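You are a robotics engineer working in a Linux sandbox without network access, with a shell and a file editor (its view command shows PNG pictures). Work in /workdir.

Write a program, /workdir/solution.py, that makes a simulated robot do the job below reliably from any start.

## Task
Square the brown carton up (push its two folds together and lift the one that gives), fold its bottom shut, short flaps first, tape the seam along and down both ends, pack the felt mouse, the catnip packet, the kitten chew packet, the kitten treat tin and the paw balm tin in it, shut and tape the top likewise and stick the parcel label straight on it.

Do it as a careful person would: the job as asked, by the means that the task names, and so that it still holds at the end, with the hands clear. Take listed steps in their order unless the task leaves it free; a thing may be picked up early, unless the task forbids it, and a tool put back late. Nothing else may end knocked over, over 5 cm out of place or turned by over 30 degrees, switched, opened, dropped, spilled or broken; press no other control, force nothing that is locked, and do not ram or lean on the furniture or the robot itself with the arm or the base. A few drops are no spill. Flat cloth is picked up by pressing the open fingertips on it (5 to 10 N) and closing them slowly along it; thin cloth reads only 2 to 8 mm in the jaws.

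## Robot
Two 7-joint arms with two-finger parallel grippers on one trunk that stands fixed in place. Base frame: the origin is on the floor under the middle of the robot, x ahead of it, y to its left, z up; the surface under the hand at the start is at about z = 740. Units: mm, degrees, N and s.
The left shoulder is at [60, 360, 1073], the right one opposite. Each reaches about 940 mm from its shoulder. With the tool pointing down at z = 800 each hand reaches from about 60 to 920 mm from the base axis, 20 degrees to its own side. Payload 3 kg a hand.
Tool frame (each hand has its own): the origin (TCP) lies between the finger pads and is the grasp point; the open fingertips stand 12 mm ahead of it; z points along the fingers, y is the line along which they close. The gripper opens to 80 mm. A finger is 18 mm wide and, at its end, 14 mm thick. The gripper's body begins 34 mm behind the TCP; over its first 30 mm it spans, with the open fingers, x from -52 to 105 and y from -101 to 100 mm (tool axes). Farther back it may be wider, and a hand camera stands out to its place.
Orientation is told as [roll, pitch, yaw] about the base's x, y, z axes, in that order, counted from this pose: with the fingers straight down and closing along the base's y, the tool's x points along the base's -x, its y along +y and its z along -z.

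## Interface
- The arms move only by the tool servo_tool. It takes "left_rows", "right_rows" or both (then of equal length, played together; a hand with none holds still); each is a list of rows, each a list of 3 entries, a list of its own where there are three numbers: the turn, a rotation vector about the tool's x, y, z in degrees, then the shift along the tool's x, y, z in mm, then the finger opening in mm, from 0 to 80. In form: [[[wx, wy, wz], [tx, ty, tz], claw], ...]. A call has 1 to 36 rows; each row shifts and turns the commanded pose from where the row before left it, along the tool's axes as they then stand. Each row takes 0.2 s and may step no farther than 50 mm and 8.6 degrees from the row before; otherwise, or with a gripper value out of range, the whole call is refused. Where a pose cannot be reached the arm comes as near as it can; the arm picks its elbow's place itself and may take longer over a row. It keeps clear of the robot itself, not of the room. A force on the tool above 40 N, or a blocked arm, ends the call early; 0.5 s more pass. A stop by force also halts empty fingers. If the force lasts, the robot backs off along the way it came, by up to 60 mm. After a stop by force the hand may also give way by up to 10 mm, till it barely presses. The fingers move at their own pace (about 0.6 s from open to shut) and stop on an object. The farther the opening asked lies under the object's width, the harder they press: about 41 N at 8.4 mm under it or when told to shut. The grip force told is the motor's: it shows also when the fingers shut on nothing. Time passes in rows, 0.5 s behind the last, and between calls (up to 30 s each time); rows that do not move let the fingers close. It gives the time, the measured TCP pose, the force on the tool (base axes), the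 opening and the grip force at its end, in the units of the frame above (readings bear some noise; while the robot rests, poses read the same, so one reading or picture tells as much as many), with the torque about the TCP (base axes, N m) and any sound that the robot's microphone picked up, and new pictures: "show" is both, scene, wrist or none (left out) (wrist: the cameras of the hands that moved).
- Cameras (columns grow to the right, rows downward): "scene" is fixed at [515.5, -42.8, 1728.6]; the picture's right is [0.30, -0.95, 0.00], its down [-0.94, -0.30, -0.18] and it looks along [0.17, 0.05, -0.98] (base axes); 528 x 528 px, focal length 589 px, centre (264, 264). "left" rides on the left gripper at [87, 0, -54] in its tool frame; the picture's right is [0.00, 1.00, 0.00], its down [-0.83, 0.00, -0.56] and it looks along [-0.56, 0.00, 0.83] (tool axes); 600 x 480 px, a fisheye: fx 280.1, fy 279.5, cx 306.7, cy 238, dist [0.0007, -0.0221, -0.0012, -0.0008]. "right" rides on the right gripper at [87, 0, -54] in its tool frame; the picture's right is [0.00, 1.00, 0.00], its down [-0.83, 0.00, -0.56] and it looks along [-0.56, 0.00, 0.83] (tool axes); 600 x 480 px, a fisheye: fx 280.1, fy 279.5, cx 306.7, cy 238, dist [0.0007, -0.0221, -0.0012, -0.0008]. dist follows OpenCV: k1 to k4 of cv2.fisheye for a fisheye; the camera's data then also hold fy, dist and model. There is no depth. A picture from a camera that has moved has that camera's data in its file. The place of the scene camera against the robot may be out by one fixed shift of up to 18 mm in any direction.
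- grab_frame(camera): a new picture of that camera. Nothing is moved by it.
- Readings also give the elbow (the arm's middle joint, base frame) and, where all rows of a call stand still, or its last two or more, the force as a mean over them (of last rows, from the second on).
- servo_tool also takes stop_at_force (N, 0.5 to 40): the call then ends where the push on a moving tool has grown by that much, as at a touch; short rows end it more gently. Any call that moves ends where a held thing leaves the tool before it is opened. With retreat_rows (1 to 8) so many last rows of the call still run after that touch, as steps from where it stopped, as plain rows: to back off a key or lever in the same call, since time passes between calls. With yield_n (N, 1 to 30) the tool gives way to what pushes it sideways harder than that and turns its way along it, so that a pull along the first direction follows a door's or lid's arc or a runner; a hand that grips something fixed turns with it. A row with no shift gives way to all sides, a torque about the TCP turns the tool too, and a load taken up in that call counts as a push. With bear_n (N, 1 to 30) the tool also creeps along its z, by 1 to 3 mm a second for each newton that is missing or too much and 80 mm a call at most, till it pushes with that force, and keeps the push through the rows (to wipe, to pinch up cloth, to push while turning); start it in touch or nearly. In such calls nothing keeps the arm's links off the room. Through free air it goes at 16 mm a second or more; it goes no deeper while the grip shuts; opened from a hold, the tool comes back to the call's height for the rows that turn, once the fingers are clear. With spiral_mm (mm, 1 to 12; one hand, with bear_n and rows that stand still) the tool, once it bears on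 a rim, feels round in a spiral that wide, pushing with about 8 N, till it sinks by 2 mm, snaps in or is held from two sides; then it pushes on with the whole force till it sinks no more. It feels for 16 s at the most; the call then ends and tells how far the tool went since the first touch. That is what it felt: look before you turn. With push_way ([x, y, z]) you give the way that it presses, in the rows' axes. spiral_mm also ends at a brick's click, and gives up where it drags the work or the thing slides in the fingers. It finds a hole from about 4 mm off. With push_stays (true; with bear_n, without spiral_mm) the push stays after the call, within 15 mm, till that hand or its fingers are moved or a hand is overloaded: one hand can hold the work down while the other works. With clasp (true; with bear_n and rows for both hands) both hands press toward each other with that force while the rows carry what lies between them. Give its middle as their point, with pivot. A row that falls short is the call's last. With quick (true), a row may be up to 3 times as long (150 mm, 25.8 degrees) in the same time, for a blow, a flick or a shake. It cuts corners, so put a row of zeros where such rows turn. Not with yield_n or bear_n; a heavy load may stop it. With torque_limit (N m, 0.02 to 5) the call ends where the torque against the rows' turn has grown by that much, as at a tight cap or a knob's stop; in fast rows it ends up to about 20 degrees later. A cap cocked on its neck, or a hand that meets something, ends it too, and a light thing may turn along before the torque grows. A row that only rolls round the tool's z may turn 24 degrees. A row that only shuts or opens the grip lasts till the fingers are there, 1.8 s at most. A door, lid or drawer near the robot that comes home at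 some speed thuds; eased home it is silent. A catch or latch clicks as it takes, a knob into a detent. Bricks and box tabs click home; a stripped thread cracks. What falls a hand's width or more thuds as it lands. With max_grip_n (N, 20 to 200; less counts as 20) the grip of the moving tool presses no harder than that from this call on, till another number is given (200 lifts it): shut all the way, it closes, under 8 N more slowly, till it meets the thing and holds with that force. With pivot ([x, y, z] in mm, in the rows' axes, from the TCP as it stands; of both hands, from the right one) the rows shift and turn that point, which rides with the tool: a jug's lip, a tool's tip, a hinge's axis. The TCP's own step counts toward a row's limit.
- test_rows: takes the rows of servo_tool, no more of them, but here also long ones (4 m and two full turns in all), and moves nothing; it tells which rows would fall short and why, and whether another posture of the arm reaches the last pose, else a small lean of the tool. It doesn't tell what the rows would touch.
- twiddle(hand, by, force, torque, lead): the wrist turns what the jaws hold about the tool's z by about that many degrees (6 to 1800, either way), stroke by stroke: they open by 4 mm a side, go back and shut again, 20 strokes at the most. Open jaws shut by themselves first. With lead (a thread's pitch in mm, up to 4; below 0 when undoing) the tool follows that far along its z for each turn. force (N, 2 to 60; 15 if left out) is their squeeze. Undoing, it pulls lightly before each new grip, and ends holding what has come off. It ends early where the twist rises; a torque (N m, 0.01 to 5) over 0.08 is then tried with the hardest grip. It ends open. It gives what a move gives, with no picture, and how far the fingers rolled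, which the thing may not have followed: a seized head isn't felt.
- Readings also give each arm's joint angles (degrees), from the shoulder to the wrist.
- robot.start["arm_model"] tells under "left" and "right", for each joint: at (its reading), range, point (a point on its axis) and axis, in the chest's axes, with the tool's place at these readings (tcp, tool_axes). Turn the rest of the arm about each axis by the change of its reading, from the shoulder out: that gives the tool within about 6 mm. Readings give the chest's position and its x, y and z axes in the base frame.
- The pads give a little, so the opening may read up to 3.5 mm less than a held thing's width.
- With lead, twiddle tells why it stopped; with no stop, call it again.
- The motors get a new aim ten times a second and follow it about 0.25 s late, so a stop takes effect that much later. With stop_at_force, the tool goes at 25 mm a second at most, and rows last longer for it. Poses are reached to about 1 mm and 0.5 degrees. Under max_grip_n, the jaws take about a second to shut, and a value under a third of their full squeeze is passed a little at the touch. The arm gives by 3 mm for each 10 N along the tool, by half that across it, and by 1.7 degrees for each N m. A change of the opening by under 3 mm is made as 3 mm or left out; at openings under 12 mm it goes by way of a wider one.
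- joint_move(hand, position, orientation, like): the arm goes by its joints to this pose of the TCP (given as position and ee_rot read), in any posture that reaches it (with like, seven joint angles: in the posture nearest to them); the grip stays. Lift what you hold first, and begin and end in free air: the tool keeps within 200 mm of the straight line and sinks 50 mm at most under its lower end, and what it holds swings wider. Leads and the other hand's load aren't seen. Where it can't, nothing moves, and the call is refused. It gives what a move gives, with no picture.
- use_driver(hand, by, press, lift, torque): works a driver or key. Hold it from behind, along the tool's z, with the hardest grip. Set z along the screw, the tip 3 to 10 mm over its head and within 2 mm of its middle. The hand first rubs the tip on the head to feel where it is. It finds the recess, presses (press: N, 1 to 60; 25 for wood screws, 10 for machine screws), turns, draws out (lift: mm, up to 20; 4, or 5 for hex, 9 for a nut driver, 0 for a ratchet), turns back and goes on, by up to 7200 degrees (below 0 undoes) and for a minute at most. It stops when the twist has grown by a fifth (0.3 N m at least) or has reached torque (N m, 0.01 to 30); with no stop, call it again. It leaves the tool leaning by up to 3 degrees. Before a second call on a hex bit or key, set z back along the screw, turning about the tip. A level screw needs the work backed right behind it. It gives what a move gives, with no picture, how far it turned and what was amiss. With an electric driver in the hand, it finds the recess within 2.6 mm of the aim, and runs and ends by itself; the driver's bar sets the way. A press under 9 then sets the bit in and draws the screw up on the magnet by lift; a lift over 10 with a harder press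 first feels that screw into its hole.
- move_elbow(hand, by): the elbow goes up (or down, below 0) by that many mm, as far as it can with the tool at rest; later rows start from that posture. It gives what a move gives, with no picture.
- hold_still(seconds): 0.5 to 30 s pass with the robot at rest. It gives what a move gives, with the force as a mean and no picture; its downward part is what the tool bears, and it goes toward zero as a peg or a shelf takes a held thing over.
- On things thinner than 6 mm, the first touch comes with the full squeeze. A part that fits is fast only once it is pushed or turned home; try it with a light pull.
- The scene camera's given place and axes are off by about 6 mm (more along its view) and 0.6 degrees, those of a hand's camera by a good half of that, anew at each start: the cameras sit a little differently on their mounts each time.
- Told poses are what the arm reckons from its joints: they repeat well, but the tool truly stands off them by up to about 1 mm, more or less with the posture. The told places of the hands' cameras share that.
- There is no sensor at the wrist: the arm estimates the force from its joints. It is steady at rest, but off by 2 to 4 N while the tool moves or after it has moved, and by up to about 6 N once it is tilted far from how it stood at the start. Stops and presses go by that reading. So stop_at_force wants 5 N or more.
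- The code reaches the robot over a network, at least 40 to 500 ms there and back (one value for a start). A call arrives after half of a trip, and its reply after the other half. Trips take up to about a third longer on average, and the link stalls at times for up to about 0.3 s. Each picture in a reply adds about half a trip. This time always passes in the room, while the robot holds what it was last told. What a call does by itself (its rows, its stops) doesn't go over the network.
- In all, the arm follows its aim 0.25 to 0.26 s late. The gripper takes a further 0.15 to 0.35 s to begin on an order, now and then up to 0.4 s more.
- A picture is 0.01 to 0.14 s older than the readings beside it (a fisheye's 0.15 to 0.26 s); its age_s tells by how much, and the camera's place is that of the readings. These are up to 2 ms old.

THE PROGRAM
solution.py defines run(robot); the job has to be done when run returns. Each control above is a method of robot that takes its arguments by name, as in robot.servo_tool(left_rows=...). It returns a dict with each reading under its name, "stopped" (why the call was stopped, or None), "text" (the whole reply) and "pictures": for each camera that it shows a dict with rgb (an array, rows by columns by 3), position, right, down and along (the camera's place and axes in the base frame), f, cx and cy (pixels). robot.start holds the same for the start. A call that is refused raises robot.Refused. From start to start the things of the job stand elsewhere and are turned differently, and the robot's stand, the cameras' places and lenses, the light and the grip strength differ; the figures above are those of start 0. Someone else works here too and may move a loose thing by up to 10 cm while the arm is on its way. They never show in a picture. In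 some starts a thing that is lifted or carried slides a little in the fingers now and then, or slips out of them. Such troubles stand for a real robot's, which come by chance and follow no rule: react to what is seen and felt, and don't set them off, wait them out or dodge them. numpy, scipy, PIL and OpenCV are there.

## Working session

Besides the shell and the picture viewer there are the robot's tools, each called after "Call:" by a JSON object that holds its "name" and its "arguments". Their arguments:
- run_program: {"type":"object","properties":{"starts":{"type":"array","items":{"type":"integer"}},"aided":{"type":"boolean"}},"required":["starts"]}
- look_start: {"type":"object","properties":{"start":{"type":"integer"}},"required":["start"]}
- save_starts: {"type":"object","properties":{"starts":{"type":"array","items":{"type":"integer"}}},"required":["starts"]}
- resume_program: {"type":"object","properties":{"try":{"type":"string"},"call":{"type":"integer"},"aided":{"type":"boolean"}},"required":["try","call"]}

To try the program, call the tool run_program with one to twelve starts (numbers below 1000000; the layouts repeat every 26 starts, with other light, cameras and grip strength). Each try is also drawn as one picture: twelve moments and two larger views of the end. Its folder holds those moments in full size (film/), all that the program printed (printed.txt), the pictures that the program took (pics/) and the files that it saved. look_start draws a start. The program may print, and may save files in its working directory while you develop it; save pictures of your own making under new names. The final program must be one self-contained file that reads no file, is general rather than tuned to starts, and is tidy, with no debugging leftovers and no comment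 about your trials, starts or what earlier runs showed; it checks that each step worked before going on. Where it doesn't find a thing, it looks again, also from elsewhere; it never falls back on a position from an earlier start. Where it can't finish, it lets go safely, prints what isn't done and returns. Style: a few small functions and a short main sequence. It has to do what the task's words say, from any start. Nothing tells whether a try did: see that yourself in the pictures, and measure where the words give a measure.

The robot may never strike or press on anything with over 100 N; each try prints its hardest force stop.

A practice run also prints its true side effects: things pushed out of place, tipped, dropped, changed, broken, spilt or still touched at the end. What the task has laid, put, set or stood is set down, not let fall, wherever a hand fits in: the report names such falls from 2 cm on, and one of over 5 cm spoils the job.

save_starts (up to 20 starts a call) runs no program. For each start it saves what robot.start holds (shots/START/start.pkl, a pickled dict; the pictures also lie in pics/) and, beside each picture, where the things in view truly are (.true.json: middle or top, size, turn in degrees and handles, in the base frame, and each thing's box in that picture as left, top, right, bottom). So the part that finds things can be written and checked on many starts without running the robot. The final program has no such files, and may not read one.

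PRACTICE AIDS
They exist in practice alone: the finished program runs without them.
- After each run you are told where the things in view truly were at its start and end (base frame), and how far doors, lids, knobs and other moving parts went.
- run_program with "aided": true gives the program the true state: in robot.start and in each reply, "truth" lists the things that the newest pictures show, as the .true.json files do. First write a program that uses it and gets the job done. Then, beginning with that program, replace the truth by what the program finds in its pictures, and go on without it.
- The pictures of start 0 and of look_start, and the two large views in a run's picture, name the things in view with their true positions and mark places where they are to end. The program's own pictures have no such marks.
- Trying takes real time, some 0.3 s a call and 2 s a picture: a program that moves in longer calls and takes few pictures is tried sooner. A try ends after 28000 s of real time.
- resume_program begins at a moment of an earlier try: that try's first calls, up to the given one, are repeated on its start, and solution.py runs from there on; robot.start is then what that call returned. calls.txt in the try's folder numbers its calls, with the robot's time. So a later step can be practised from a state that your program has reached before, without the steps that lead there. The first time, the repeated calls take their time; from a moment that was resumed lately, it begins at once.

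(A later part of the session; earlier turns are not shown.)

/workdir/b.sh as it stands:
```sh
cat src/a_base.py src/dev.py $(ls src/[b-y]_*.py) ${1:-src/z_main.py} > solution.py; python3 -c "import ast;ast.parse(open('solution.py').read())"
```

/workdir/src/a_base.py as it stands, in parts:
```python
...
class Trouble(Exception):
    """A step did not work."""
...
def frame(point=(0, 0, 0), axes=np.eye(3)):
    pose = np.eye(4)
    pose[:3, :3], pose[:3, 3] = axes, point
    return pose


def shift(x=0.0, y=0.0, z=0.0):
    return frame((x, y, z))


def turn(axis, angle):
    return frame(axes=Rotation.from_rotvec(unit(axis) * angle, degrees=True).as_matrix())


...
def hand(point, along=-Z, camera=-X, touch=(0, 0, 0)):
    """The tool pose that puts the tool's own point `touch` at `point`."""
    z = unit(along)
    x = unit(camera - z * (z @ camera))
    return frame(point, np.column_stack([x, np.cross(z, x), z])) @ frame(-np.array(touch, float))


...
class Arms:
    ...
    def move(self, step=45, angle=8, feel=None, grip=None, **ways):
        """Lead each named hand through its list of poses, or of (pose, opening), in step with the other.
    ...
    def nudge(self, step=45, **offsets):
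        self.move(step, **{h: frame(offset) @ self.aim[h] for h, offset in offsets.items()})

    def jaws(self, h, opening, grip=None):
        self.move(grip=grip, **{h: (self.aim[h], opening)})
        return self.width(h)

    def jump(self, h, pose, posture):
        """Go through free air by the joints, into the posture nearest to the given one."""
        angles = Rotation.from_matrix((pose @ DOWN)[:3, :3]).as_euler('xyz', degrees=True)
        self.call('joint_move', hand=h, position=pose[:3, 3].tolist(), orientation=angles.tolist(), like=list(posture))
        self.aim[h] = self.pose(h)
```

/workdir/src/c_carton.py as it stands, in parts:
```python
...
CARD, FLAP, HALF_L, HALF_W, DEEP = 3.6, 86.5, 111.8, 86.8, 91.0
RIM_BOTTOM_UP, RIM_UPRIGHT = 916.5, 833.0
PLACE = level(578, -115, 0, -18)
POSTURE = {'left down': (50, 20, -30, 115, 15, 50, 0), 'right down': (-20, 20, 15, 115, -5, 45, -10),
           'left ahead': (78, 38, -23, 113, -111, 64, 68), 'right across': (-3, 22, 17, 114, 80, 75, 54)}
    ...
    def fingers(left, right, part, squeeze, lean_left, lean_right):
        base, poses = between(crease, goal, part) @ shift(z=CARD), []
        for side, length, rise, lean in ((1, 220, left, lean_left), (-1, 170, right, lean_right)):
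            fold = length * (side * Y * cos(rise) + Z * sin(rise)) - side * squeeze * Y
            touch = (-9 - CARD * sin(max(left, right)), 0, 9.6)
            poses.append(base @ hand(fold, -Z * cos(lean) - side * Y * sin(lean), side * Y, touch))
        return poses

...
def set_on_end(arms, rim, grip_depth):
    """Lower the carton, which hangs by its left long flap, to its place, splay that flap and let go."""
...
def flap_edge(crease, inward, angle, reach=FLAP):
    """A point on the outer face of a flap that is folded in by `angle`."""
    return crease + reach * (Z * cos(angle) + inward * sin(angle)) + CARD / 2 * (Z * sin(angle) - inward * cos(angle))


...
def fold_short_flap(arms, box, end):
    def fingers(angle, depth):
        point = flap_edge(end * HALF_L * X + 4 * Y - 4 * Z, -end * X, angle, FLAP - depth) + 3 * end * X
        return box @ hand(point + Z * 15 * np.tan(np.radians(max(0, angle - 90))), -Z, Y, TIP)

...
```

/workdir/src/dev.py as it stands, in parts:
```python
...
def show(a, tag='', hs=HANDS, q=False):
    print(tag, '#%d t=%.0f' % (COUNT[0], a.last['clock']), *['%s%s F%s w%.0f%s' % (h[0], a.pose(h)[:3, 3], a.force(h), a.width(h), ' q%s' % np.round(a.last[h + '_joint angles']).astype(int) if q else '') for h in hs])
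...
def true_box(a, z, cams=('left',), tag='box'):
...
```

```bash
cd /workdir && cat src/c_carton.py src/d_tape.py src/z_main.py
```

```text
# The carton. A standing carton's frame lies in the middle of its upper opening, level with the long flaps' creases.
CARD, FLAP, HALF_L, HALF_W, DEEP = 3.6, 86.5, 111.8, 86.8, 91.0
RIM_BOTTOM_UP, RIM_UPRIGHT = 916.5, 833.0
PLACE = level(578, -115, 0, -18)
POSTURE = {'left down': (50, 20, -30, 115, 15, 50, 0), 'right down': (-20, 20, 15, 115, -5, 45, -10),
           'left ahead': (78, 38, -23, 113, -111, 64, 68), 'right across': (-3, 22, 17, 114, 80, 75, 54)}


def square_up(arms, crease, goal):
    """Push the two folds together, lift the one that gives and bend the creases past square, as they spring back.

    `crease` is the frame of the crease that lies on the table, y toward the left fold; it is slid to `goal`."""
    def fingers(left, right, part, squeeze, lean_left, lean_right):
        base, poses = between(crease, goal, part) @ shift(z=CARD), []
        for side, length, rise, lean in ((1, 220, left, lean_left), (-1, 170, right, lean_right)):
            fold = length * (side * Y * cos(rise) + Z * sin(rise)) - side * squeeze * Y
            touch = (-9 - CARD * sin(max(left, right)), 0, 9.6)
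            poses.append(base @ hand(fold, -Z * cos(lean) - side * Y * sin(lean), side * Y, touch))
        return poses

    def follow(keys):
        states = [np.array(keys[0][0], float)]
        for key, rows in keys[1:]:
            states += list(np.linspace(states[-1], key, rows + 1)[1:])
        left, right = zip(*[fingers(*state) for state in states[1:]])
        arms.move(left=list(left), right=list(right))

    left, right = fingers(0, 0, 0, -10, 0, 0)
    arms.move(left=[(shift(z=z) @ left, 50) for z in (150, 13)], right=[(shift(z=z) @ right, 50) for z in (150, 13)])
    arms.move(3, left=left, right=right)
    follow([((0, 0, 0, -10, 0, 0), 0), ((0, 0, 0, 12, 0, 0), 10), ((0, 0, 0, 12, 0, 0), 2), ((0, 4, 0, 13, 0, 0), 12),
            ((0, 10, 0, 11, 0, 0), 8), ((0, 20, 0, 7, 0, 0), 8)])
    show(arms, 'open'); truth(arms, ('left', 'right'), tag='open')  # DEV
    follow([((0, 20, 0, 7, 0, 0), 0), ((2, 35, 0.4, 4, 0, 0), 8), ((2, 50, 1, 2, 5, 0), 10), ((25, 60, 1, 1, 15, 5), 10),
            ((58, 62, 1, 1, 18, 15), 12), ((66, 72, 1, 1, 28, 24), 8), ((66, 72, 1, 1, 28, 24), 3)])
    show(arms, 'top'); truth(arms)  # DEV
    follow([((66, 72, 1, 1, 28, 24), 0), ((58, 62, 1, 0, 18, 15), 8), ((32, 74, 1, 0, 30, 15), 8), ((7, 88, 1, 0, 38, 15), 8)])
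    arms.nudge(2, left=12 * Y, right=2 * Z - 3 * Y)
    arms.nudge(left=20 * Y + 120 * Z)
    arms.nudge(4, right=5 * Z - 40 * Y)
    arms.nudge(right=120 * Z - 100 * Y)


def set_on_end(arms, rim, grip_depth):
    """Lower the carton, which hangs by its left long flap, to its place, splay that flap and let go."""
    box = PLACE @ shift(z=rim)
    grip = box @ hand((0, HALF_W, FLAP - grip_depth))
    arms.move(angle=7, left=shift(z=30) @ grip)
    arms.move(5, left=shift(z=-1) @ grip)
    crease = box @ shift(0, HALF_W, -3)
    bends = list(np.linspace(0, 65, 13)) + list(np.linspace(65, 35, 5))
    arms.move(left=[crease @ turn(X, -bend) @ hand((0, 0, FLAP - grip_depth)) for bend in bends])
    arms.move(2, left=shift(z=3) @ arms.aim['left'])
    arms.jaws('left', 30)
    arms.move(left=arms.aim['left'] @ shift(z=-70))


def stand_bottom_up(arms, tip):
    """Take the lying carton by its upper flap, whose edge has the frame `tip`, and stand it on its top flaps."""
    grip = tip @ hand((25, 0, 0), X, Y)
    arms.jump('left', shift(-50, 60, 110) @ grip, POSTURE['left ahead'])
    arms.move(left=[(shift(-70, 0, 20) @ grip, 70), shift(-60) @ grip])
    arms.move(15, left=grip)
    if not 1 < arms.jaws('left', 0, grip=40) < 7:
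        raise Trouble('the flap is not in the fingers')
    show(arms, 'pinch', q=True)  # DEV
    way = []
    for part in np.linspace(0, 1, 16)[1:]:
        height = TABLE + 241 * sin(90 * part) + (grip[2, 3] - TABLE) * cos(90 * part) + min(150 * part, 25)
        place = grip[:2, 3] + part * ((650, -40) - grip[:2, 3])
        way.append(shift(*place, height) @ turn(Y, 90 * part) @ frame(axes=grip[:3, :3]))
    arms.move(left=way)
    show(arms, 'up', q=True); truth(arms)  # DEV
    set_on_end(arms, RIM_BOTTOM_UP, 21)


def flap_edge(crease, inward, angle, reach=FLAP):
    """A point on the outer face of a flap that is folded in by `angle`."""
    return crease + reach * (Z * cos(angle) + inward * sin(angle)) + CARD / 2 * (Z * sin(angle) - inward * cos(angle))


def press_and_roll(last):
    """Pairs of flap angle and depth of pressing: the pads bear on the flap's edge and take it over by friction."""
    angles = [a for a in (3, 6, 10, 15, 21, 28, 35, 45, 55, 65, 75, 85, 95, 104, 112) if a <= last]
    return [(0, depth) for depth in (-20, -8, -2, 1, 3, 5)] + [(a, np.interp(a, (0, 14, 30, 50), (5, 4.5, 2, 0.5))) for a in angles]


def fold_short_flap(arms, box, end):
    def fingers(angle, depth):
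        point = flap_edge(end * HALF_L * X + 4 * Y - 4 * Z, -end * X, angle, FLAP - depth) + 3 * end * X
        return box @ hand(point + Z * 15 * np.tan(np.radians(max(0, angle - 90))), -Z, Y, TIP)

    arms.move(left=(fingers(0, -35), 0))
    arms.move(left=[fingers(*key) for key in press_and_roll(112)] + [fingers(112, 0.5)] * 2
              + [fingers(angle, 0) for angle in (95, 78, 62)] + [shift(z=z) @ fingers(55, 0) for z in (5, 40, 75)])


def shut_flaps(arms, rim):
    """Fold the short flaps in, then the long ones; the left hand ends holding the seam down."""
    def on_edge(angle, depth):
        dip = max(0, angle - 35)
        point = flap_edge(45 * X - HALF_W * Y, Y, angle, FLAP - depth)
        return box @ hand(point, Y * cos(dip) - Z * sin(dip), Z, (-9, 0, 0))

    def on_face(angle):
        return box @ hand(flap_edge(90 * X - HALF_W * Y, Y, angle, 55), Y * sin(35) - Z * cos(35), Z, BACK_EDGE)

    def astride(angle):
        crease = HALF_W * Y - 75 * X
        point = flap_edge(crease, -Y, angle, 62) if angle > 0 else crease + 62 * Z + (CARD / 2 - FLAP * sin(angle)) * Y
        return box @ hand(point - 25 * Y, -Z, -X, TIP)

    box = PLACE @ shift(z=rim)
    arms.move(left=(box @ hand((-50, 15, 180), -Z, Y), 0))
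    arms.jump('right', box @ hand((45, -230, 160), Y, Z), POSTURE['right across'])
    for end in (-1, 1):
        box = true_box(arms, rim)
        fold_short_flap(arms, box, end)
    box = true_box(arms, rim)
    hold = box @ hand((0, 14, -4.2), -Z, Y, TIP)
    arms.move(left=(shift(z=80) @ hold, 80), right=(on_edge(0, -40), 0))
    arms.move(left=[(shift(z=z) @ hold, np.interp(z, (0, 12, 40), (62, 64, 80))) for z in np.linspace(72, 0, 10)])
    box = true_box(arms, rim, ('right',), 'held')
    arms.move(right=[on_edge(*key) for key in press_and_roll(35)])
    arms.move(left=[hold @ shift(out, 0, -up) for up, out in ((10, 0), (25, 3), (45, 8), (70, 15), (100, 25), (130, 40))])
    arms.move(left=box @ hand((-75, 100, 170)), right=[on_edge(48, 0.5)])
    arms.move(right=[on_edge(angle, 0.5) for angle in (56, 64, 72, 80, 80, 72, 64, 56, 48)] + [shift(0, -12, 14) @ on_edge(48, 0)])
    box = true_box(arms, rim, ('left',), 'N')
    arms.move(right=[box @ shift(0, -25, 25) @ inverse(box) @ on_face(35)] + [on_face(a) for a in (25, 35, 45, 55, 65, 75, 83, 88, 91, 94)])
    box = true_box(arms, rim, ('left',), 'N90')
    arms.move(left=(shift(z=45) @ astride(-45), 50))
    arms.move(15, left=[astride(angle) for angle in np.linspace(-45, 90, 19)])
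    arms.nudge(2, left=-4 * Z)
    show(arms, 'shut')  # DEV
    arms.move(right=[box @ shift(0, -out, up) @ inverse(box) @ on_face(94) for out, up in ((20, 40), (150, 140))])
    return true_box(arms, rim, ('right',), 'shut')


# The tape gun. Its frame lies in its roller: x toward the nose, y toward the roll.
GUN_GRIP = hand((-186, 33.5, -9), X * sin(12) - Z * cos(12), -X)


def take_gun(arms, gun):
    grip = gun @ GUN_GRIP
    arms.move(right=(shift(z=70) @ grip, 55))
    arms.move(15, right=grip)
    if not 18 < arms.jaws('right', 0, grip=200) < 26:
        raise Trouble('the tape gun is not in the fingers')
    arms.nudge(10, right=60 * Z)
    arms.nudge(right=230 * Z)


def put_gun_back(arms, gun):
    grip = gun @ GUN_GRIP
    arms.move(right=[shift(z=z) @ grip for z in (280, 25)])
    arms.move(6, right=shift(z=-1) @ grip)
    arms.jaws('right', 55)
    arms.nudge(right=150 * Z)


def tape_seam(arms, box):
    """Start on the far wall, roll along the seam and down the near wall, and tear the tape off."""
    end = HALF_L + CARD / 2

    def roller(x, z, pitch):
        return box @ shift(x, 0, CARD / 2 + z) @ turn(Y, 90 - pitch) @ turn(X, 90) @ GUN_GRIP

    def to(*keys, step=5):
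        arms.move(step, right=[roller(*key) for key in keys])
        p = apply(inverse(box), (arms.pose('right') @ inverse(GUN_GRIP))[:3, 3]) - 1.8 * Z  # DEV
        print('  roller', keys[-1], p, 'F', arms.force('right'), arms.last['right_moment'], 'w', arms.width('right'), arms.heard, np.round(arms.last['right_joint angles']).astype(int)); heard = arms.heard; arms.heard = ''; return heard  # DEV

    to((150, 90, 0), (150, 10, -46), (138, -42, -46), step=40)
    for press in range(0, 22, 3):
        if 'rip' in to((end + 12 - press, -42, -46), step=3):
            break
    else:
        raise Trouble('the tape does not take on the far wall')
    to((end + 12 - press, -12, -46))
    to((end + 12 - press / 2, 0, -46), (end + 7, 10, -46), (end, 14, -40), (end - 3, 14, -5), (end - 8, 10.5, 0))
    to((15, 10.5, 0), step=8)
    truth(arms, ('right', 'left'), tag='half')  # DEV
    aside = box @ hand((55, 66, CARD / 2), -Z * cos(25) - Y * sin(25), Y, BACK_EDGE)
    arms.nudge(10, left=30 * Z)
    arms.move(left=[box @ hand((-60, 110, 70)), box @ shift(-30, 40, 50) @ inverse(box) @ aside, shift(z=25) @ aside])
    arms.move(6, left=shift(z=-4) @ aside)
    show(arms, 'aside', q=True)  # DEV
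    to((-end + 5, 10.5, 5), step=8)
    to((-end - 2, 11, 30), (-end - 7, 6, 52), (-end - 7, -2, 52))
    to((-end - 4, -12, 52))
    to((-end - 4, -30, 52))
    to((-end - 4, -45, 52))
    to((-end - 40, -45, 52), (-end - 55, 90, 25), step=25)
    arms.nudge(20, left=50 * Z)
    arms.move(right=roller(-60, 90, 0) @ shift(z=-180))


def true_gun(arms):
    g = truth(arms, ('right',), False, 'gun')['blue tape gun']
    return level(*g['centre'], g['yaw']) @ shift(141.5, -50.5)


def run(robot):
    arms = Arms(robot)
    arms.move(left=hand((680, 150, 1000), -Z, Y), right=hand((680, -330, 1000), -Z, -Y))
    c = truth(arms, ('left', 'right', 'scene'), tag='flat')['brown carton']
    crease = level(*c['centre'][:2], TABLE, c['yaw'] + 90) @ shift(0, -110)
    square_up(arms, crease, level(660, -215, TABLE, 0))
    arms.move(left=hand((620, 0, 1050)), right=hand((660, -380, 1050)))
    T = truth(arms, ('left', 'right', 'scene'), tag='tube')
    tip = level(*T['brown carton back bottom flap']['centre'], T['brown carton']['yaw'] + 90) @ shift(-43.3)
    stand_bottom_up(arms, tip)
    box = shut_flaps(arms, RIM_BOTTOM_UP)
    arms.move(right=(hand((680, -420, 1000)), 55))
    gun = true_gun(arms)
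    take_gun(arms, gun)
    tape_seam(arms, box)
    put_gun_back(arms, gun)
    arms.move(left=box @ hand((190, 0, 70), -Z - 0.3 * X, X))
    truth(arms, ('left', 'scene'), tag='taped')
```

Call:
{"name": "run_program", "arguments": {"starts": [104], "aided": true}}

```text
start 104: the program crashed; ended at 100 s after 41 calls; force stops 0; side effects: none; picture: runs/043_start104/film.png
truly, at the start (base frame, mm): brown carton middle [666.0, -18.0, 742.0], turned -90.0 degrees; felt mouse middle [661.0, 173.0, 762.0], turned 0.0 degrees; brown carton inside top [627.0, -18.0, 828.0], turned -90.0 degrees; catnip packet middle [836.0, 313.0, 766.0], turned -88.0 degrees; kitten chew packet middle [752.0, 315.0, 767.0], turned -93.0 degrees; kitten treat tin middle [836.0, 193.0, 771.0], turned -90.0 degrees; paw balm tin middle [756.0, 215.0, 764.0], turned -90.0 degrees; parcel label middle [583.0, 297.0, 825.0], turned -90.0 degrees; label feeder middle [609.0, 297.0, 787.0], turned -90.0 degrees; goods board middle [700.0, 255.0, 745.0], turned -90.0 degrees; brown carton back bottom flap middle [576.0, -188.0, 752.0], turned to 0.0 degrees (shut 90.0, open 0.0); brown carton front bottom flap middle [577.0, -18.0, 742.0], turned to 0.0 degrees (shut 90.0, open 0.0); brown carton left bottom flap middle [581.0, 7.0, 749.0], turned to 0.0 degrees (shut 90.0, open 0.0); brown carton back wall middle [665.0, -188.0, 752.0], turned to 178.0 degrees (shut 90.0, open 0.0); brown carton left wall middle [666.0, 7.0, 749.0], turned to 2.0 degrees (shut 90.0, open 0.0); tea towel middle [450.0, 702.0, 882.0], its own corners [[283.0, 815.0, 880.0], [285.0, 811.0, 882.0], [292.0, 812.0, 883.0], [296.0, 812.0, 886.0]], 27% lying open
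truly, at the end (base frame, mm): brown carton middle [498.0, -276.0, 871.0], turned -19.0 degrees; felt mouse middle [661.0, 173.0, 762.0], turned 0.0 degrees; brown carton inside top [526.0, -194.0, 911.0], turned -19.0 degrees; catnip packet middle [836.0, 313.0, 766.0], turned -88.0 degrees; kitten chew packet middle [752.0, 315.0, 767.0], turned -93.0 degrees; kitten treat tin middle [836.0, 193.0, 771.0], turned -90.0 degrees; paw balm tin middle [756.0, 215.0, 764.0], turned -90.0 degrees; parcel label middle [583.0, 297.0, 825.0], turned -90.0 degrees; brown carton right bottom flap middle [636.0, -232.0, 956.0], turned to -0.0 degrees (shut 90.0, open 0.0); brown carton back bottom flap middle [562.0, -116.0, 960.0], turned to 0.9 degrees (shut 90.0, open 0.0); brown carton front bottom flap middle [497.0, -277.0, 960.0], turned to -1.3 degrees (shut 90.0, open 0.0); brown carton right wall middle [636.0, -232.0, 871.0], turned to 86.8 degrees (shut 90.0, open 0.0); brown carton left bottom flap middle [454.0, -171.0, 942.0], turned to 47.3 degrees (shut 90.0, open 0.0); brown carton back wall middle [562.0, -115.0, 871.0], turned to 93.2 degrees (shut 90.0, open 0.0); brown carton left wall middle [424.0, -160.0, 871.0], turned to 86.8 degrees (shut 90.0, open 0.0); brown carton right top flap middle [636.0, -232.0, 787.0], turned to 0.0 degrees (shut 90.0, open 0.0)
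truly, parts that move: brown carton back bottom flap turns from 90 (shut) to 0 (open) degrees: 0 at the start, -4.2 to 0.9 on the way, 0.9 at the end; brown carton front bottom flap turns from 90 (shut) to 0 (open) degrees: 0 at the start, -1.3 to 0.1 on the way, -1.3 at the end; brown carton left bottom flap turns from 90 (shut) to 0 (open) degrees: 0 at the start, 0 to 47.3 on the way, 47.3 at the end; brown carton back wall turns from 90 (shut) to 0 (open) degrees: 178 at the start, 45 to 178 on the way, 93.2 at the end; brown carton left wall turns from 90 (shut) to 0 (open) degrees: 2 at the start, 2 to 135 on the way, 86.8 at the end; brown carton back top flap turns from 90 (shut) to 0 (open) degrees: 0 at the start, -1.4 to 3 on the way, 1.1 at the end; brown carton left top flap turns from 90 (shut) to 0 (open) degrees: 0 at the start, 0 to 0 on the way, -0 at the end; brown carton right wall turns from 90 (shut) to 0 (open) degrees: 2 at the start, 2 to 135 on the way, 86.8 at the end
  TRUE flat #4 BTF:0 BW:178 C[666, -18, 742] y-90 t0 LTF:0 LW:2 RTF:-0 RW:2
open #8 t=19 l[666.2  99.8 753.5] F[-0.3  7.8 -0.5] w50 r[ 666.6 -295.   812.6] F[-4.5 -8.4  3.3] w50
  TRUE open #10 BTF:-0 BW:156 C[665, -20, 742] y-90 t0 FTF:0 LBF:-0 LTF:-0 LW:24 RBF:-0 RTF:-0 RW:24
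top #12 t=33 l[ 661.5 -106.3  949.6] F[ 0.7 10.9  0.4] w50 r[ 660.  -287.1  908.2] F[ -1.5 -11.3  -2.2] w50
  TRUE  #13 BBF:0 BTF:0 BW:45 C[661, -169, 844] y-90 t63 LBF:0 LTF:0 LW:135 RBF:-0 RTF:-0 RW:135
  TRUE tube #22 BBF:0 BTF:0 BW:99 C[658, -104, 742] y-90 t0 LBF:0 LTF:0 LW:81 RBF:-0 RTF:-0 RW:81
pinch #26 t=63 l[ 551.5 -131.1  912.9] F[-1.8 -0.9  0.6] w3 q[  77   40  -21  109 -110   64   66] r[ 660.2 -379.4 1051. ] F[ 0.3 -1.1  1.3] w50 q[  3  10  -5 109   1  61  -3]
up #27 t=67 l[ 650.4  -39.  1004.9] F[ 0.  -1.1 -1.6] w3 q[ 33  32   1  82  -1  65 -56] r[ 660.5 -379.3 1050.9] F[-1.   1.7  2.1] w50 q[  3  10  -5 109   1  61  -3]
  TRUE  #28 BBF:-3 BTF:0 BW:99 C[482, -14, 888] y-90 t87 FBF:0 LBF:0 LW:81 RBF:-0 RW:81
  TRUE box #37 BBF:-1 BW:102 C[489, -271, 871] y-17 t90 FBF:-0 FTF:2 LBF:0 LW:78 RBF:-0 RW:78
    box [ 530.  -194.5  871. ] -17.0
  TRUE box #40 BBF:1 BW:93 C[498, -276, 871] y-19 t90 FBF:-1 LBF:47 LTF:-0 LW:87 RBF:-0 RW:87
    box [ 530.  -195.5  871. ] -19.0
   #41 NOTE left hand out of reach, approached as far as the arm can: row 3 (row 3: the arm is stretched; short by 9.0 mm and 0.0 degrees)
Traceback (most recent call last):
  File "solution.py", line 397, in run
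    box = shut_flaps(arms, RIM_BOTTOM_UP)
  File "solution.py", line 302, in shut_flaps
    fold_short_flap(arms, box, end)
    ~~~~~~~~~~~~~~~^^^^^^^^^^^^^^^^
  File "solution.py", line 277, in fold_short_flap
    arms.move(left=(fingers(0, -35), 0))
    ~~~~~~~~~^^^^^^^^^^^^^^^^^^^^^^^^^^^
  File "solution.py", line 133, in move
    raise Trouble(reply['stopped'] or 'a pose was out of reach')
<run_path>.Trouble: a pose was out of reach
```

View /workdir/runs/043_start104/film.png

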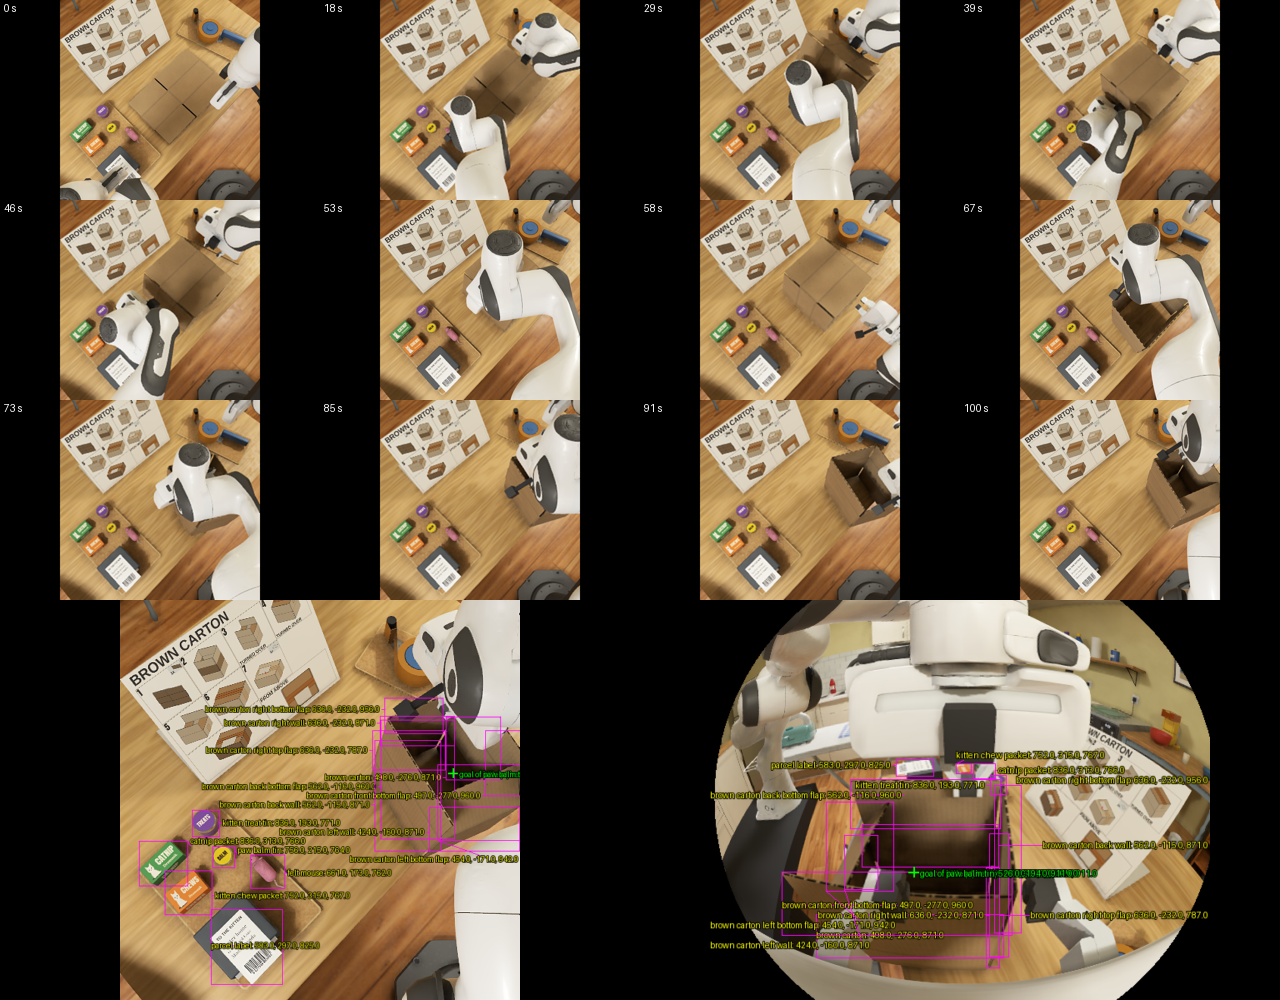

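```bash
cd /workdir && cat runs/043_start104/calls.txt | cut -c1-150 | sed -n 20,45p; ls runs/043_start104 runs/043_start104/*/
```

```text
20 51.5 s grab_frame
21 52.2 s grab_frame
22 52.8 s grab_frame
23 56.7 s joint_move
24 58.5 s servo_tool
25 60.2 s servo_tool
26 62.6 s servo_tool
27 66.7 s servo_tool
28 67.1 s grab_frame
29 70.6 s servo_tool
30 73.0 s servo_tool
31 77.7 s servo_tool
32 79.1 s servo_tool
33 80.6 s servo_tool
34 81.9 s servo_tool
35 85.2 s servo_tool
36 88.3 s joint_move
37 88.7 s grab_frame
38 90.6 s servo_tool
39 97.4 s servo_tool
40 97.8 s grab_frame
41 99.9 s servo_tool
runs/043_start104:
calls.txt
film
film.png
pics
printed.txt
solution.py
v001_flat.pkl
v002_open.pkl
v003_tube.pkl
v004_box.pkl
v005_box.pkl

runs/043_start104/film/:
00_0s.png
01_18s.png
02_29s.png
03_39s.png
04_46s.png
05_53s.png
06_58s.png
07_67s.png
08_73s.png
09_85s.png
10_91s.png
11_100s.png

runs/043_start104/pics/:
000_left.json
000_left.png
000_right.json
000_right.png
000_scene.json
000_scene.png
002_left.json
002_left.png
003_right.json
003_right.png
004_scene.json
004_scene.png
010_left.json
010_left.png
011_right.json
011_right.png
015_scene.json
015_scene.png
025_left.json
025_left.png
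026_right.json
026_right.png
027_scene.json
027_scene.png
035_scene.json
035_scene.png
047_left.json
047_left.png
052_left.json
052_left.png
```

```bash
cd /workdir && grep -n -i -B3 -A25 "splay" runs/019_start*/solution.py | head -120; cat runs/019_start*/printed.txt | head -40; ls dev
```

```text
149-def arc(H, n, th, r=FLAP):
150-    u = Z * cosd(th) + n * sind(th)
151-    return H + u * r + 1.8 * (Z * sind(th) - n * cosd(th))
152:def splay(b, hinge, F, by=55):
153-    b.by(left=-Z * 4, step=2)
154-    P0 = b.aim['left']; H = hinge - Z * 4
155-    out = list(np.linspace(0, by, 12)[1:]) + list(np.linspace(by, 0.6 * (by - 7), 5)[1:])
156:    b.play({'left': [about(P0, H, -F[:, 0], a) for a in out]}); brief(b, 'splayed')
157-    b.by(left=Z * 4, step=2)
158-    p, R = b.aim['left']
159-    b.play({'left': [(p, R, 30)] * 3 + line((p, R), (p - R[:, 2] * 70, R), 3)})
160-def fold_short(b, box, end, top=97):
161-    c, F = box; ex, ey = F[:, 0], F[:, 1]; R = axes(-Z, ey); n = -end * ex
162-    H = c - n * HALF_L - Z * 4 + ey * 4
163-    def pose(th, press): return arc(H, n, th, FLAP - press) + Z * 12 - n * 3, R
164-    b.go(left=pose(0, -35) + (0,))
165-    path = [pose(0, p) for p in (-20, -8, -2, 1, 3, 5)]
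166-    path += [pose(th, np.interp(th, [0, 14, 30, 50], [5, 4.5, 2, 0.5])) for th in (3, 6, 10, 15, 21, 28, 36, 45, 55, 65, 75, 85, top)]
167-    path += [pose(th, 0) for th in (85, 70, 55)] + [(pose(45, 0)[0] + Z * h, R) for h in (5, 35, 65)]
168-    b.play({'left': path}); brief(b, 'short')
169-def shut(b, box, z):
170-    for end in (-1, 1):
171-        fold_short(b, box, end); box = see(b, 'left', z) or box
172-    c, F = box; ex, ey = F[:, 0], F[:, 1]; R = axes(-Z, ey)
173-    hold = c + ey * 14 + Z * (12 - 2.2)
174-    def push(th, tilt):
175-        Q = axes(-Z * cosd(tilt) + ey * sind(tilt), -ey)
176-        return arc(c - ey * HALF_W + ex * 70, ey, th, 60) - Q[:, 2] * 12 + Z * 3, Q
177-    b.go(left=(hold + Z * 80, R, 80), right=(push(0, 60)[0] - ey * 30 + Z * 20, push(0, 60)[1], 0))
178-    b.play({'left': [(hold + Z * h, R) for h in np.linspace(80, 0, 11)[1:]]}); brief(b, 'hold'); see(b, 'right', z)
179-    b.go(right=(push(0, 60)[0] - ey * 8, push(0, 60)[1]), step=15)
180-    b.play({'right': [push(th, 60) for th in np.linspace(0, 30, 7)]}); brief(b, 'N30'); see(b, 'right', z); b.show()
181-    b.by(left=Z * 130, step=20); see(b, 'left', z)
--
194-def run(robot):
195-    b = Bot(robot); b.claw = {'left': 0, 'right': 0}
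196-    b.go(right=((600, -330, 1100), axes(-Z, -Y)))
197:    splay(b, V(595, 56.5, 916.5), np.eye(3))
198-    b.go(left=((520, -20, 1100), axes(-Z, Y), 0))
199-    box = see(b, 'left', 916.5)
200-    shut(b, box, 916.5)
splayed #3 t=79 l[596.2  91.  973.9] F[ 1.3 -1.   9.2] r[ 600.4 -329.8 1100.1] F[-1.4  1.1  1.4]
 TRUE BBF:-22 BW:101 C[566, -112, 871] y0 t90 FBF:0 LBF:0 LTF:0 LW:79 RBF:-0 RW:79
    box [581.5 -26.5 871. ] 0.0 [79.3]
short #9 t=94 l[ 526.4  -21.8 1051.1] F[-1.8 -1.8 -1.6] r[ 600.9 -329.9 1100. ] F[-1.2  0.3  0.8]
 TRUE BBF:-22 BW:93 C[573, -111, 871] y-3 t90 FBF:-2 LBF:46 LTF:0 LW:87 RBF:-0 RW:87
    box [581.5 -24.5 871. ] -3.0 [87.2]
short #12 t=103 l[ 636.8  -23.4 1051.3] F[-0.1 -0.6 -2.6] r[ 601.  -329.9 1100. ] F[-1.2  0.7  1.1]
 TRUE BBF:-22 BW:93 C[570, -114, 871] y-3 t90 FBF:-1 LBF:46 LW:87 RBF:46 RTF:0 RW:87
    box [579.  -27.5 871. ] -3.0 [87.0]
hold #15 t=109 l[580.6 -13.7 930.2] F[ 0.1 -1.5  8.3] r[ 641.6 -159.9 1006.3] F[1.2 0.8 1. ]
 TRUE BBF:-26 BW:92 C[586, -117, 871] y-5 t90 FBF:-1 LBF:87 LTF:0 LW:88 RBF:88 RW:88
    box [596.5 -31.  871. ] -5.0 [87.7]
N30 #18 t=114 l[580.6 -12.  929. ] F[0.4 2.  6.4] r[ 645.7 -101.6  978.7] F[ 1.2 -4.7  4.3]
 TRUE BBF:-22 BW:92 C[601, -104, 871] y3 t90 FBF:15 LBF:88 LTF:0 LW:88 RBF:89 RW:88
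    box [599.5 -17.5 871. ] 3.0 [87.7]
 #19 t=113.9
    l p[580.6 -12.  929. ] r[  0.    0.  -92.8] F[0.4 2.  6.4] M[0.36, 0.0, 0.2] w80.0 g0 q[ 59.  27. -25. 106.  15.  50. -67.]
    r p[ 645.7 -101.6  978.7] r[  0.2 -60.1  87.1] F[ 1.2 -4.7  4.3] M[-0.39, -0.04, 0.22] w0.0 g17 q[  -3.   22.   17.  114.   72.   55. -126.]
 TRUE BBF:-22 BW:90 C[600, -87, 871] y3 t90 FBF:3 FTF:-0 LBF:48 LW:90 RBF:50 RW:90
    box [596.   0. 871.] 3.0 [89.6]
N90 #22 t=121 l[ 514.2   73.3 1066.8] F[-0.3 -2.5 -1. ] r[646.9 -64.3 931.1] F[0.4 0.2 2.6]
N90 #23 t=122 l[ 514.2   72.9 1066.9] F[-0.2 -2.2 -1.2] r[646.9 -64.1 928.6] F[ 0.2 -1.6  3.5]
 TRUE BBF:-22 C[603, -52, 871] y8 t90 FBF:2 FTF:-1 LBF:48 LW:89 RBF:49 RTF:-0 RW:89
    box [592.5  34.5 871. ] 8.0 [88.9]
   #27 NOTE stopped in row 14 (left hand): the force on the tool passed its limit at 49 N (the readings are from after the stop); the commanded pose is now the measured one
S90 #27 t=130 l[527.2  53.9 979.3] F[-4.2  6.9  5. ] r[657.1 -84.6 931.6] F[ 2.5 -5.8  3.1]
S90 #28 t=132 l[527.6  54.1 977.2] F[-3.5  4.8  5. ] r[656.3 -83.3 931.2] F[ 3.  -4.8  3.5]
 TRUE BBF:3 BW:90 C[623, -73, 871] y14 t90 FBF:3 FTF:1 LBF:49 LW:90 RBF:49 RTF:-0 RW:90
    box [602.5  11.  871. ] 14.0 [89.7]
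 TRUE BBF:-5 BW:92 C[626, -83, 871] y16 t90 FBF:2 FTF:1 LBF:51 LTF:0 LW:88 RBF:49 RW:88
    box [604.5   1.  871. ] 16.0 [88.5]
 #32 t=135.6
    l p[527.5  52.7 974.6] r[2.1 0.  9.5] F[-2.1  0.1 -1.7] M[0.03, -0.14, 0.1] w49.9 g0 q[ 69.  11. -36. 122.   7.  51.  38.]
    r p[ 678.  -250.3 1068.8] r[  0.2 -35.3  86.5] F[0.6 1.9 0.7] M[-0.28, -0.07, -0.07] w0.0 g17 q[  -2.   13.    4.  106.   39.   64. -103.]
base.py
cal.py
e1.py
fl.py
gun.py
look.py
sq.py
turn.py
vis.py
```

```bash
cd /workdir && python3 - <<'E'
import re
p='src/c_carton.py'; s=open(p).read()
a=s.index('def set_on_end'); b=s.index('def stand_bottom_up')
s=s[:a]+'''def set_on_end(arms, rim):
    """Lower the carton, which hangs by its left long flap, to its place, splay that flap and let go."""
    crease = PLACE @ shift(0, HALF_W, rim)
    arms.move(angle=7, left=crease @ hand((0, 0, 100)))
    arms.move(10, left=crease @ hand((0, 0, 72)))
    lever = arms.touch('left', -25 * Z)[2, 3] - rim
    show(arms, 'down %.1f' % lever)  # DEV
    bends = [0, 0] + list(np.linspace(0, 65, 13)) + list(np.linspace(65, 35, 5))
    arms.move(left=[crease @ shift(z=-4) @ turn(X, -bend) @ hand((0, 0, lever)) for bend in bends])
    show(arms, 'splayed')  # DEV
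    arms.nudge(2, left=4 * Z)
    arms.jaws('left', 30)
    arms.move(left=arms.aim['left'] @ shift(z=-70))


'''+s[b:]
s=s.replace("set_on_end(arms, RIM_BOTTOM_UP, 21)","set_on_end(arms, RIM_BOTTOM_UP)")
open(p,'w').write(s)
p='src/a_base.py'; s=open(p).read()
s=s.replace('''    def jaws(self''','''    def touch(self, h, offset, force=5):
        """Go slowly by `offset` at the most, and tell the pose at which the hand met something."""
        if not self.move(1.5, feel=force, **{h: frame(offset) @ self.aim[h]}):
            raise Trouble('the hand met nothing where it should have')
        return self.aim[h]

    def jaws(self''')
open(p,'w').write(s)
E
cat > src/t1.py <<'E'
E
python3 - <<'E'
s=open('/workdir/src/z_main.py').read()
a=s.index("    arms.move(left=hand((680, 150"); b=s.index("    box = shut_flaps")
open('/workdir/t_main.py','w').write(s[:a]+"    arms.claw['left'] = 0\n    set_on_end(arms, RIM_BOTTOM_UP)\n"+s[b:])
E
rm src/t1.py; sh b.sh t_main.py
```

```text
(no output)
```

Call:
{"name": "resume_program", "arguments": {"try": "043_start104", "call": 28, "aided": true}}

```text
start 104: the program crashed; ended at 103 s after 14 calls; force stops 0; side effects: none; picture: runs/044_start104/film.png
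truly, at the start (base frame, mm): brown carton middle [666.0, -18.0, 742.0], turned -90.0 degrees; felt mouse middle [661.0, 173.0, 762.0], turned 0.0 degrees; brown carton inside top [627.0, -18.0, 828.0], turned -90.0 degrees; catnip packet middle [836.0, 313.0, 766.0], turned -88.0 degrees; kitten chew packet middle [752.0, 315.0, 767.0], turned -93.0 degrees; kitten treat tin middle [836.0, 193.0, 771.0], turned -90.0 degrees; paw balm tin middle [756.0, 215.0, 764.0], turned -90.0 degrees; parcel label middle [583.0, 297.0, 825.0], turned -90.0 degrees; label feeder middle [609.0, 297.0, 787.0], turned -90.0 degrees; goods board middle [700.0, 255.0, 745.0], turned -90.0 degrees; brown carton back bottom flap middle [576.0, -188.0, 752.0], turned to 0.0 degrees (shut 90.0, open 0.0); brown carton front bottom flap middle [577.0, -18.0, 742.0], turned to 0.0 degrees (shut 90.0, open 0.0); brown carton left bottom flap middle [581.0, 7.0, 749.0], turned to 0.0 degrees (shut 90.0, open 0.0); brown carton back wall middle [665.0, -188.0, 752.0], turned to 178.0 degrees (shut 90.0, open 0.0); brown carton left wall middle [666.0, 7.0, 749.0], turned to 2.0 degrees (shut 90.0, open 0.0); tea towel middle [450.0, 702.0, 882.0], its own corners [[283.0, 815.0, 880.0], [285.0, 811.0, 882.0], [292.0, 812.0, 883.0], [296.0, 812.0, 886.0]], 27% lying open
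truly, at the end (base frame, mm): brown carton middle [524.0, -194.0, 871.0], turned -22.0 degrees; felt mouse middle [661.0, 173.0, 762.0], turned 0.0 degrees; brown carton inside top [557.0, -114.0, 911.0], turned -22.0 degrees; catnip packet middle [836.0, 313.0, 766.0], turned -88.0 degrees; kitten chew packet middle [752.0, 315.0, 767.0], turned -93.0 degrees; kitten treat tin middle [836.0, 193.0, 771.0], turned -90.0 degrees; paw balm tin middle [756.0, 215.0, 764.0], turned -90.0 degrees; parcel label middle [583.0, 297.0, 825.0], turned -90.0 degrees; brown carton right bottom flap middle [664.0, -158.0, 956.0], turned to -0.0 degrees (shut 90.0, open 0.0); brown carton front bottom flap middle [524.0, -195.0, 960.0], turned to -1.5 degrees (shut 90.0, open 0.0); brown carton back bottom flap middle [605.0, -18.0, 955.0], turned to -28.0 degrees (shut 90.0, open 0.0); brown carton right wall middle [664.0, -158.0, 871.0], turned to 87.4 degrees (shut 90.0, open 0.0); brown carton left bottom flap middle [490.0, -87.0, 938.0], turned to 55.7 degrees (shut 90.0, open 0.0); brown carton back wall middle [597.0, -36.0, 871.0], turned to 92.6 degrees (shut 90.0, open 0.0); brown carton right top flap middle [664.0, -158.0, 787.0], turned to -0.0 degrees (shut 90.0, open 0.0); brown carton left wall middle [457.0, -72.0, 871.0], turned to 87.4 degrees (shut 90.0, open 0.0)
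truly, parts that move: brown carton back bottom flap turns from 90 (shut) to 0 (open) degrees: 0 at the start, -35.8 to 0.4 on the way, -28 at the end; brown carton front bottom flap turns from 90 (shut) to 0 (open) degrees: 0 at the start, -1.5 to 0 on the way, -1.5 at the end; brown carton left bottom flap turns from 90 (shut) to 0 (open) degrees: 0 at the start, 0 to 55.7 on the way, 55.7 at the end; brown carton back wall turns from 90 (shut) to 0 (open) degrees: 178 at the start, 45 to 178 on the way, 92.6 at the end; brown carton left wall turns from 90 (shut) to 0 (open) degrees: 2 at the start, 2 to 135 on the way, 87.4 at the end; brown carton back top flap turns from 90 (shut) to 0 (open) degrees: 0 at the start, -0.7 to 0.1 on the way, -0.2 at the end; brown carton left top flap turns from 90 (shut) to 0 (open) degrees: 0 at the start, 0 to 0 on the way, -0 at the end; brown carton front top flap turns from 90 (shut) to 0 (open) degrees: 0 at the start, 0 to 0.1 on the way, 0.1 at the end
   #3 NOTE stopped in row 11 (left hand): the force on the tool changed by as much as was asked; the commanded pose now lies on the row's line, as far along as the tool got
down 62.4 #3 t=75 l[605.1 -32.6 978.9] F[-0.5 -0.6  0.8] w3 r[ 660.1 -379.6 1051.1] F[-0.3  0.7 -0.2] w50
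splayed #4 t=80 l[616.9   3.2 966.9] F[ 1.1 -0.1  3.9] w3 r[ 660.  -379.4 1051.1] F[-1.3  1.9 -0.3] w50
  TRUE box #10 BBF:-28 BW:101 C[522, -185, 871] y-18 t90 FBF:0 LBF:0 LTF:0 LW:79 RBF:-0 RW:79
    box [ 563.  -108.5  871. ] -18.0
  TRUE box #13 BBF:-28 BW:93 C[524, -194, 871] y-22 t90 FBF:-2 LBF:56 LTF:-0 LW:87 RBF:-0 RW:87
    box [ 560.5 -115.   871. ] -22.0
   #14 NOTE left hand out of reach, approached as far as the arm can: row 4 (row 4: the arm is stretched; short by 16.0 mm and 0.0 degrees)
Traceback (most recent call last):
  File "solution.py", line 398, in run
    box = shut_flaps(arms, RIM_BOTTOM_UP)
  File "solution.py", line 309, in shut_flaps
    fold_short_flap(arms, box, end)
    ~~~~~~~~~~~~~~~^^^^^^^^^^^^^^^^
  File "solution.py", line 284, in fold_short_flap
    arms.move(left=(fingers(0, -35), 0))
    ~~~~~~~~~^^^^^^^^^^^^^^^^^^^^^^^^^^^
  File "solution.py", line 133, in move
    raise Trouble(reply['stopped'] or 'a pose was out of reach')
<run_path>.Trouble: a pose was out of reach
```

```bash
cd /workdir && python3 - <<'E'
p='src/c_carton.py'; s=open(p).read()
s=s.replace("point = flap_edge(end * HALF_L * X + 4 * Y - 4 * Z,","point = flap_edge(end * HALF_L * X - 8 * Y - 4 * Z,")
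s=s.replace("arms.move(left=(fingers(0, -35), 0))\n    arms.move(left=[fingers(*key)","arms.move(right=(fingers(0, -35), 0))\n    arms.move(right=[fingers(*key)")
s=s.replace('''    arms.move(left=(box @ hand((-50, 15, 180), -Z, Y), 0))
    arms.jump('right', box @ hand((45, -230, 160), Y, Z), POSTURE['right across'])
    for end in (-1, 1):
        box = true_box(arms, rim)
        fold_short_flap(arms, box, end)
    box = true_box(arms, rim)
''','''    arms.move(left=(box @ hand((0, 330, 180), -Z, Y), 0))
    arms.move(right=(box @ hand((0, -8, 180), -Z, Y), 0))
    for end in (-1, 1):
        box = true_box(arms, rim, ('right',))
        fold_short_flap(arms, box, end)
    show(arms, 'short', q=True)  # DEV
    arms.move(right=box @ hand((45, -200, 200)))
    arms.jump('right', box @ hand((45, -230, 160), Y, Z), POSTURE['right across'])
    arms.move(left=(box @ hand((0, 14, 150), -Z, Y), 80))
    box = true_box(arms, rim)
''')
s=s.replace("crease = PLACE @ shift(0, HALF_W, rim)","crease = PLACE @ shift(15, HALF_W - 4, rim) @ turn(Z, 3)")
open(p,'w').write(s)
E
sh b.sh t_main.py
```

```text
(no output)
```

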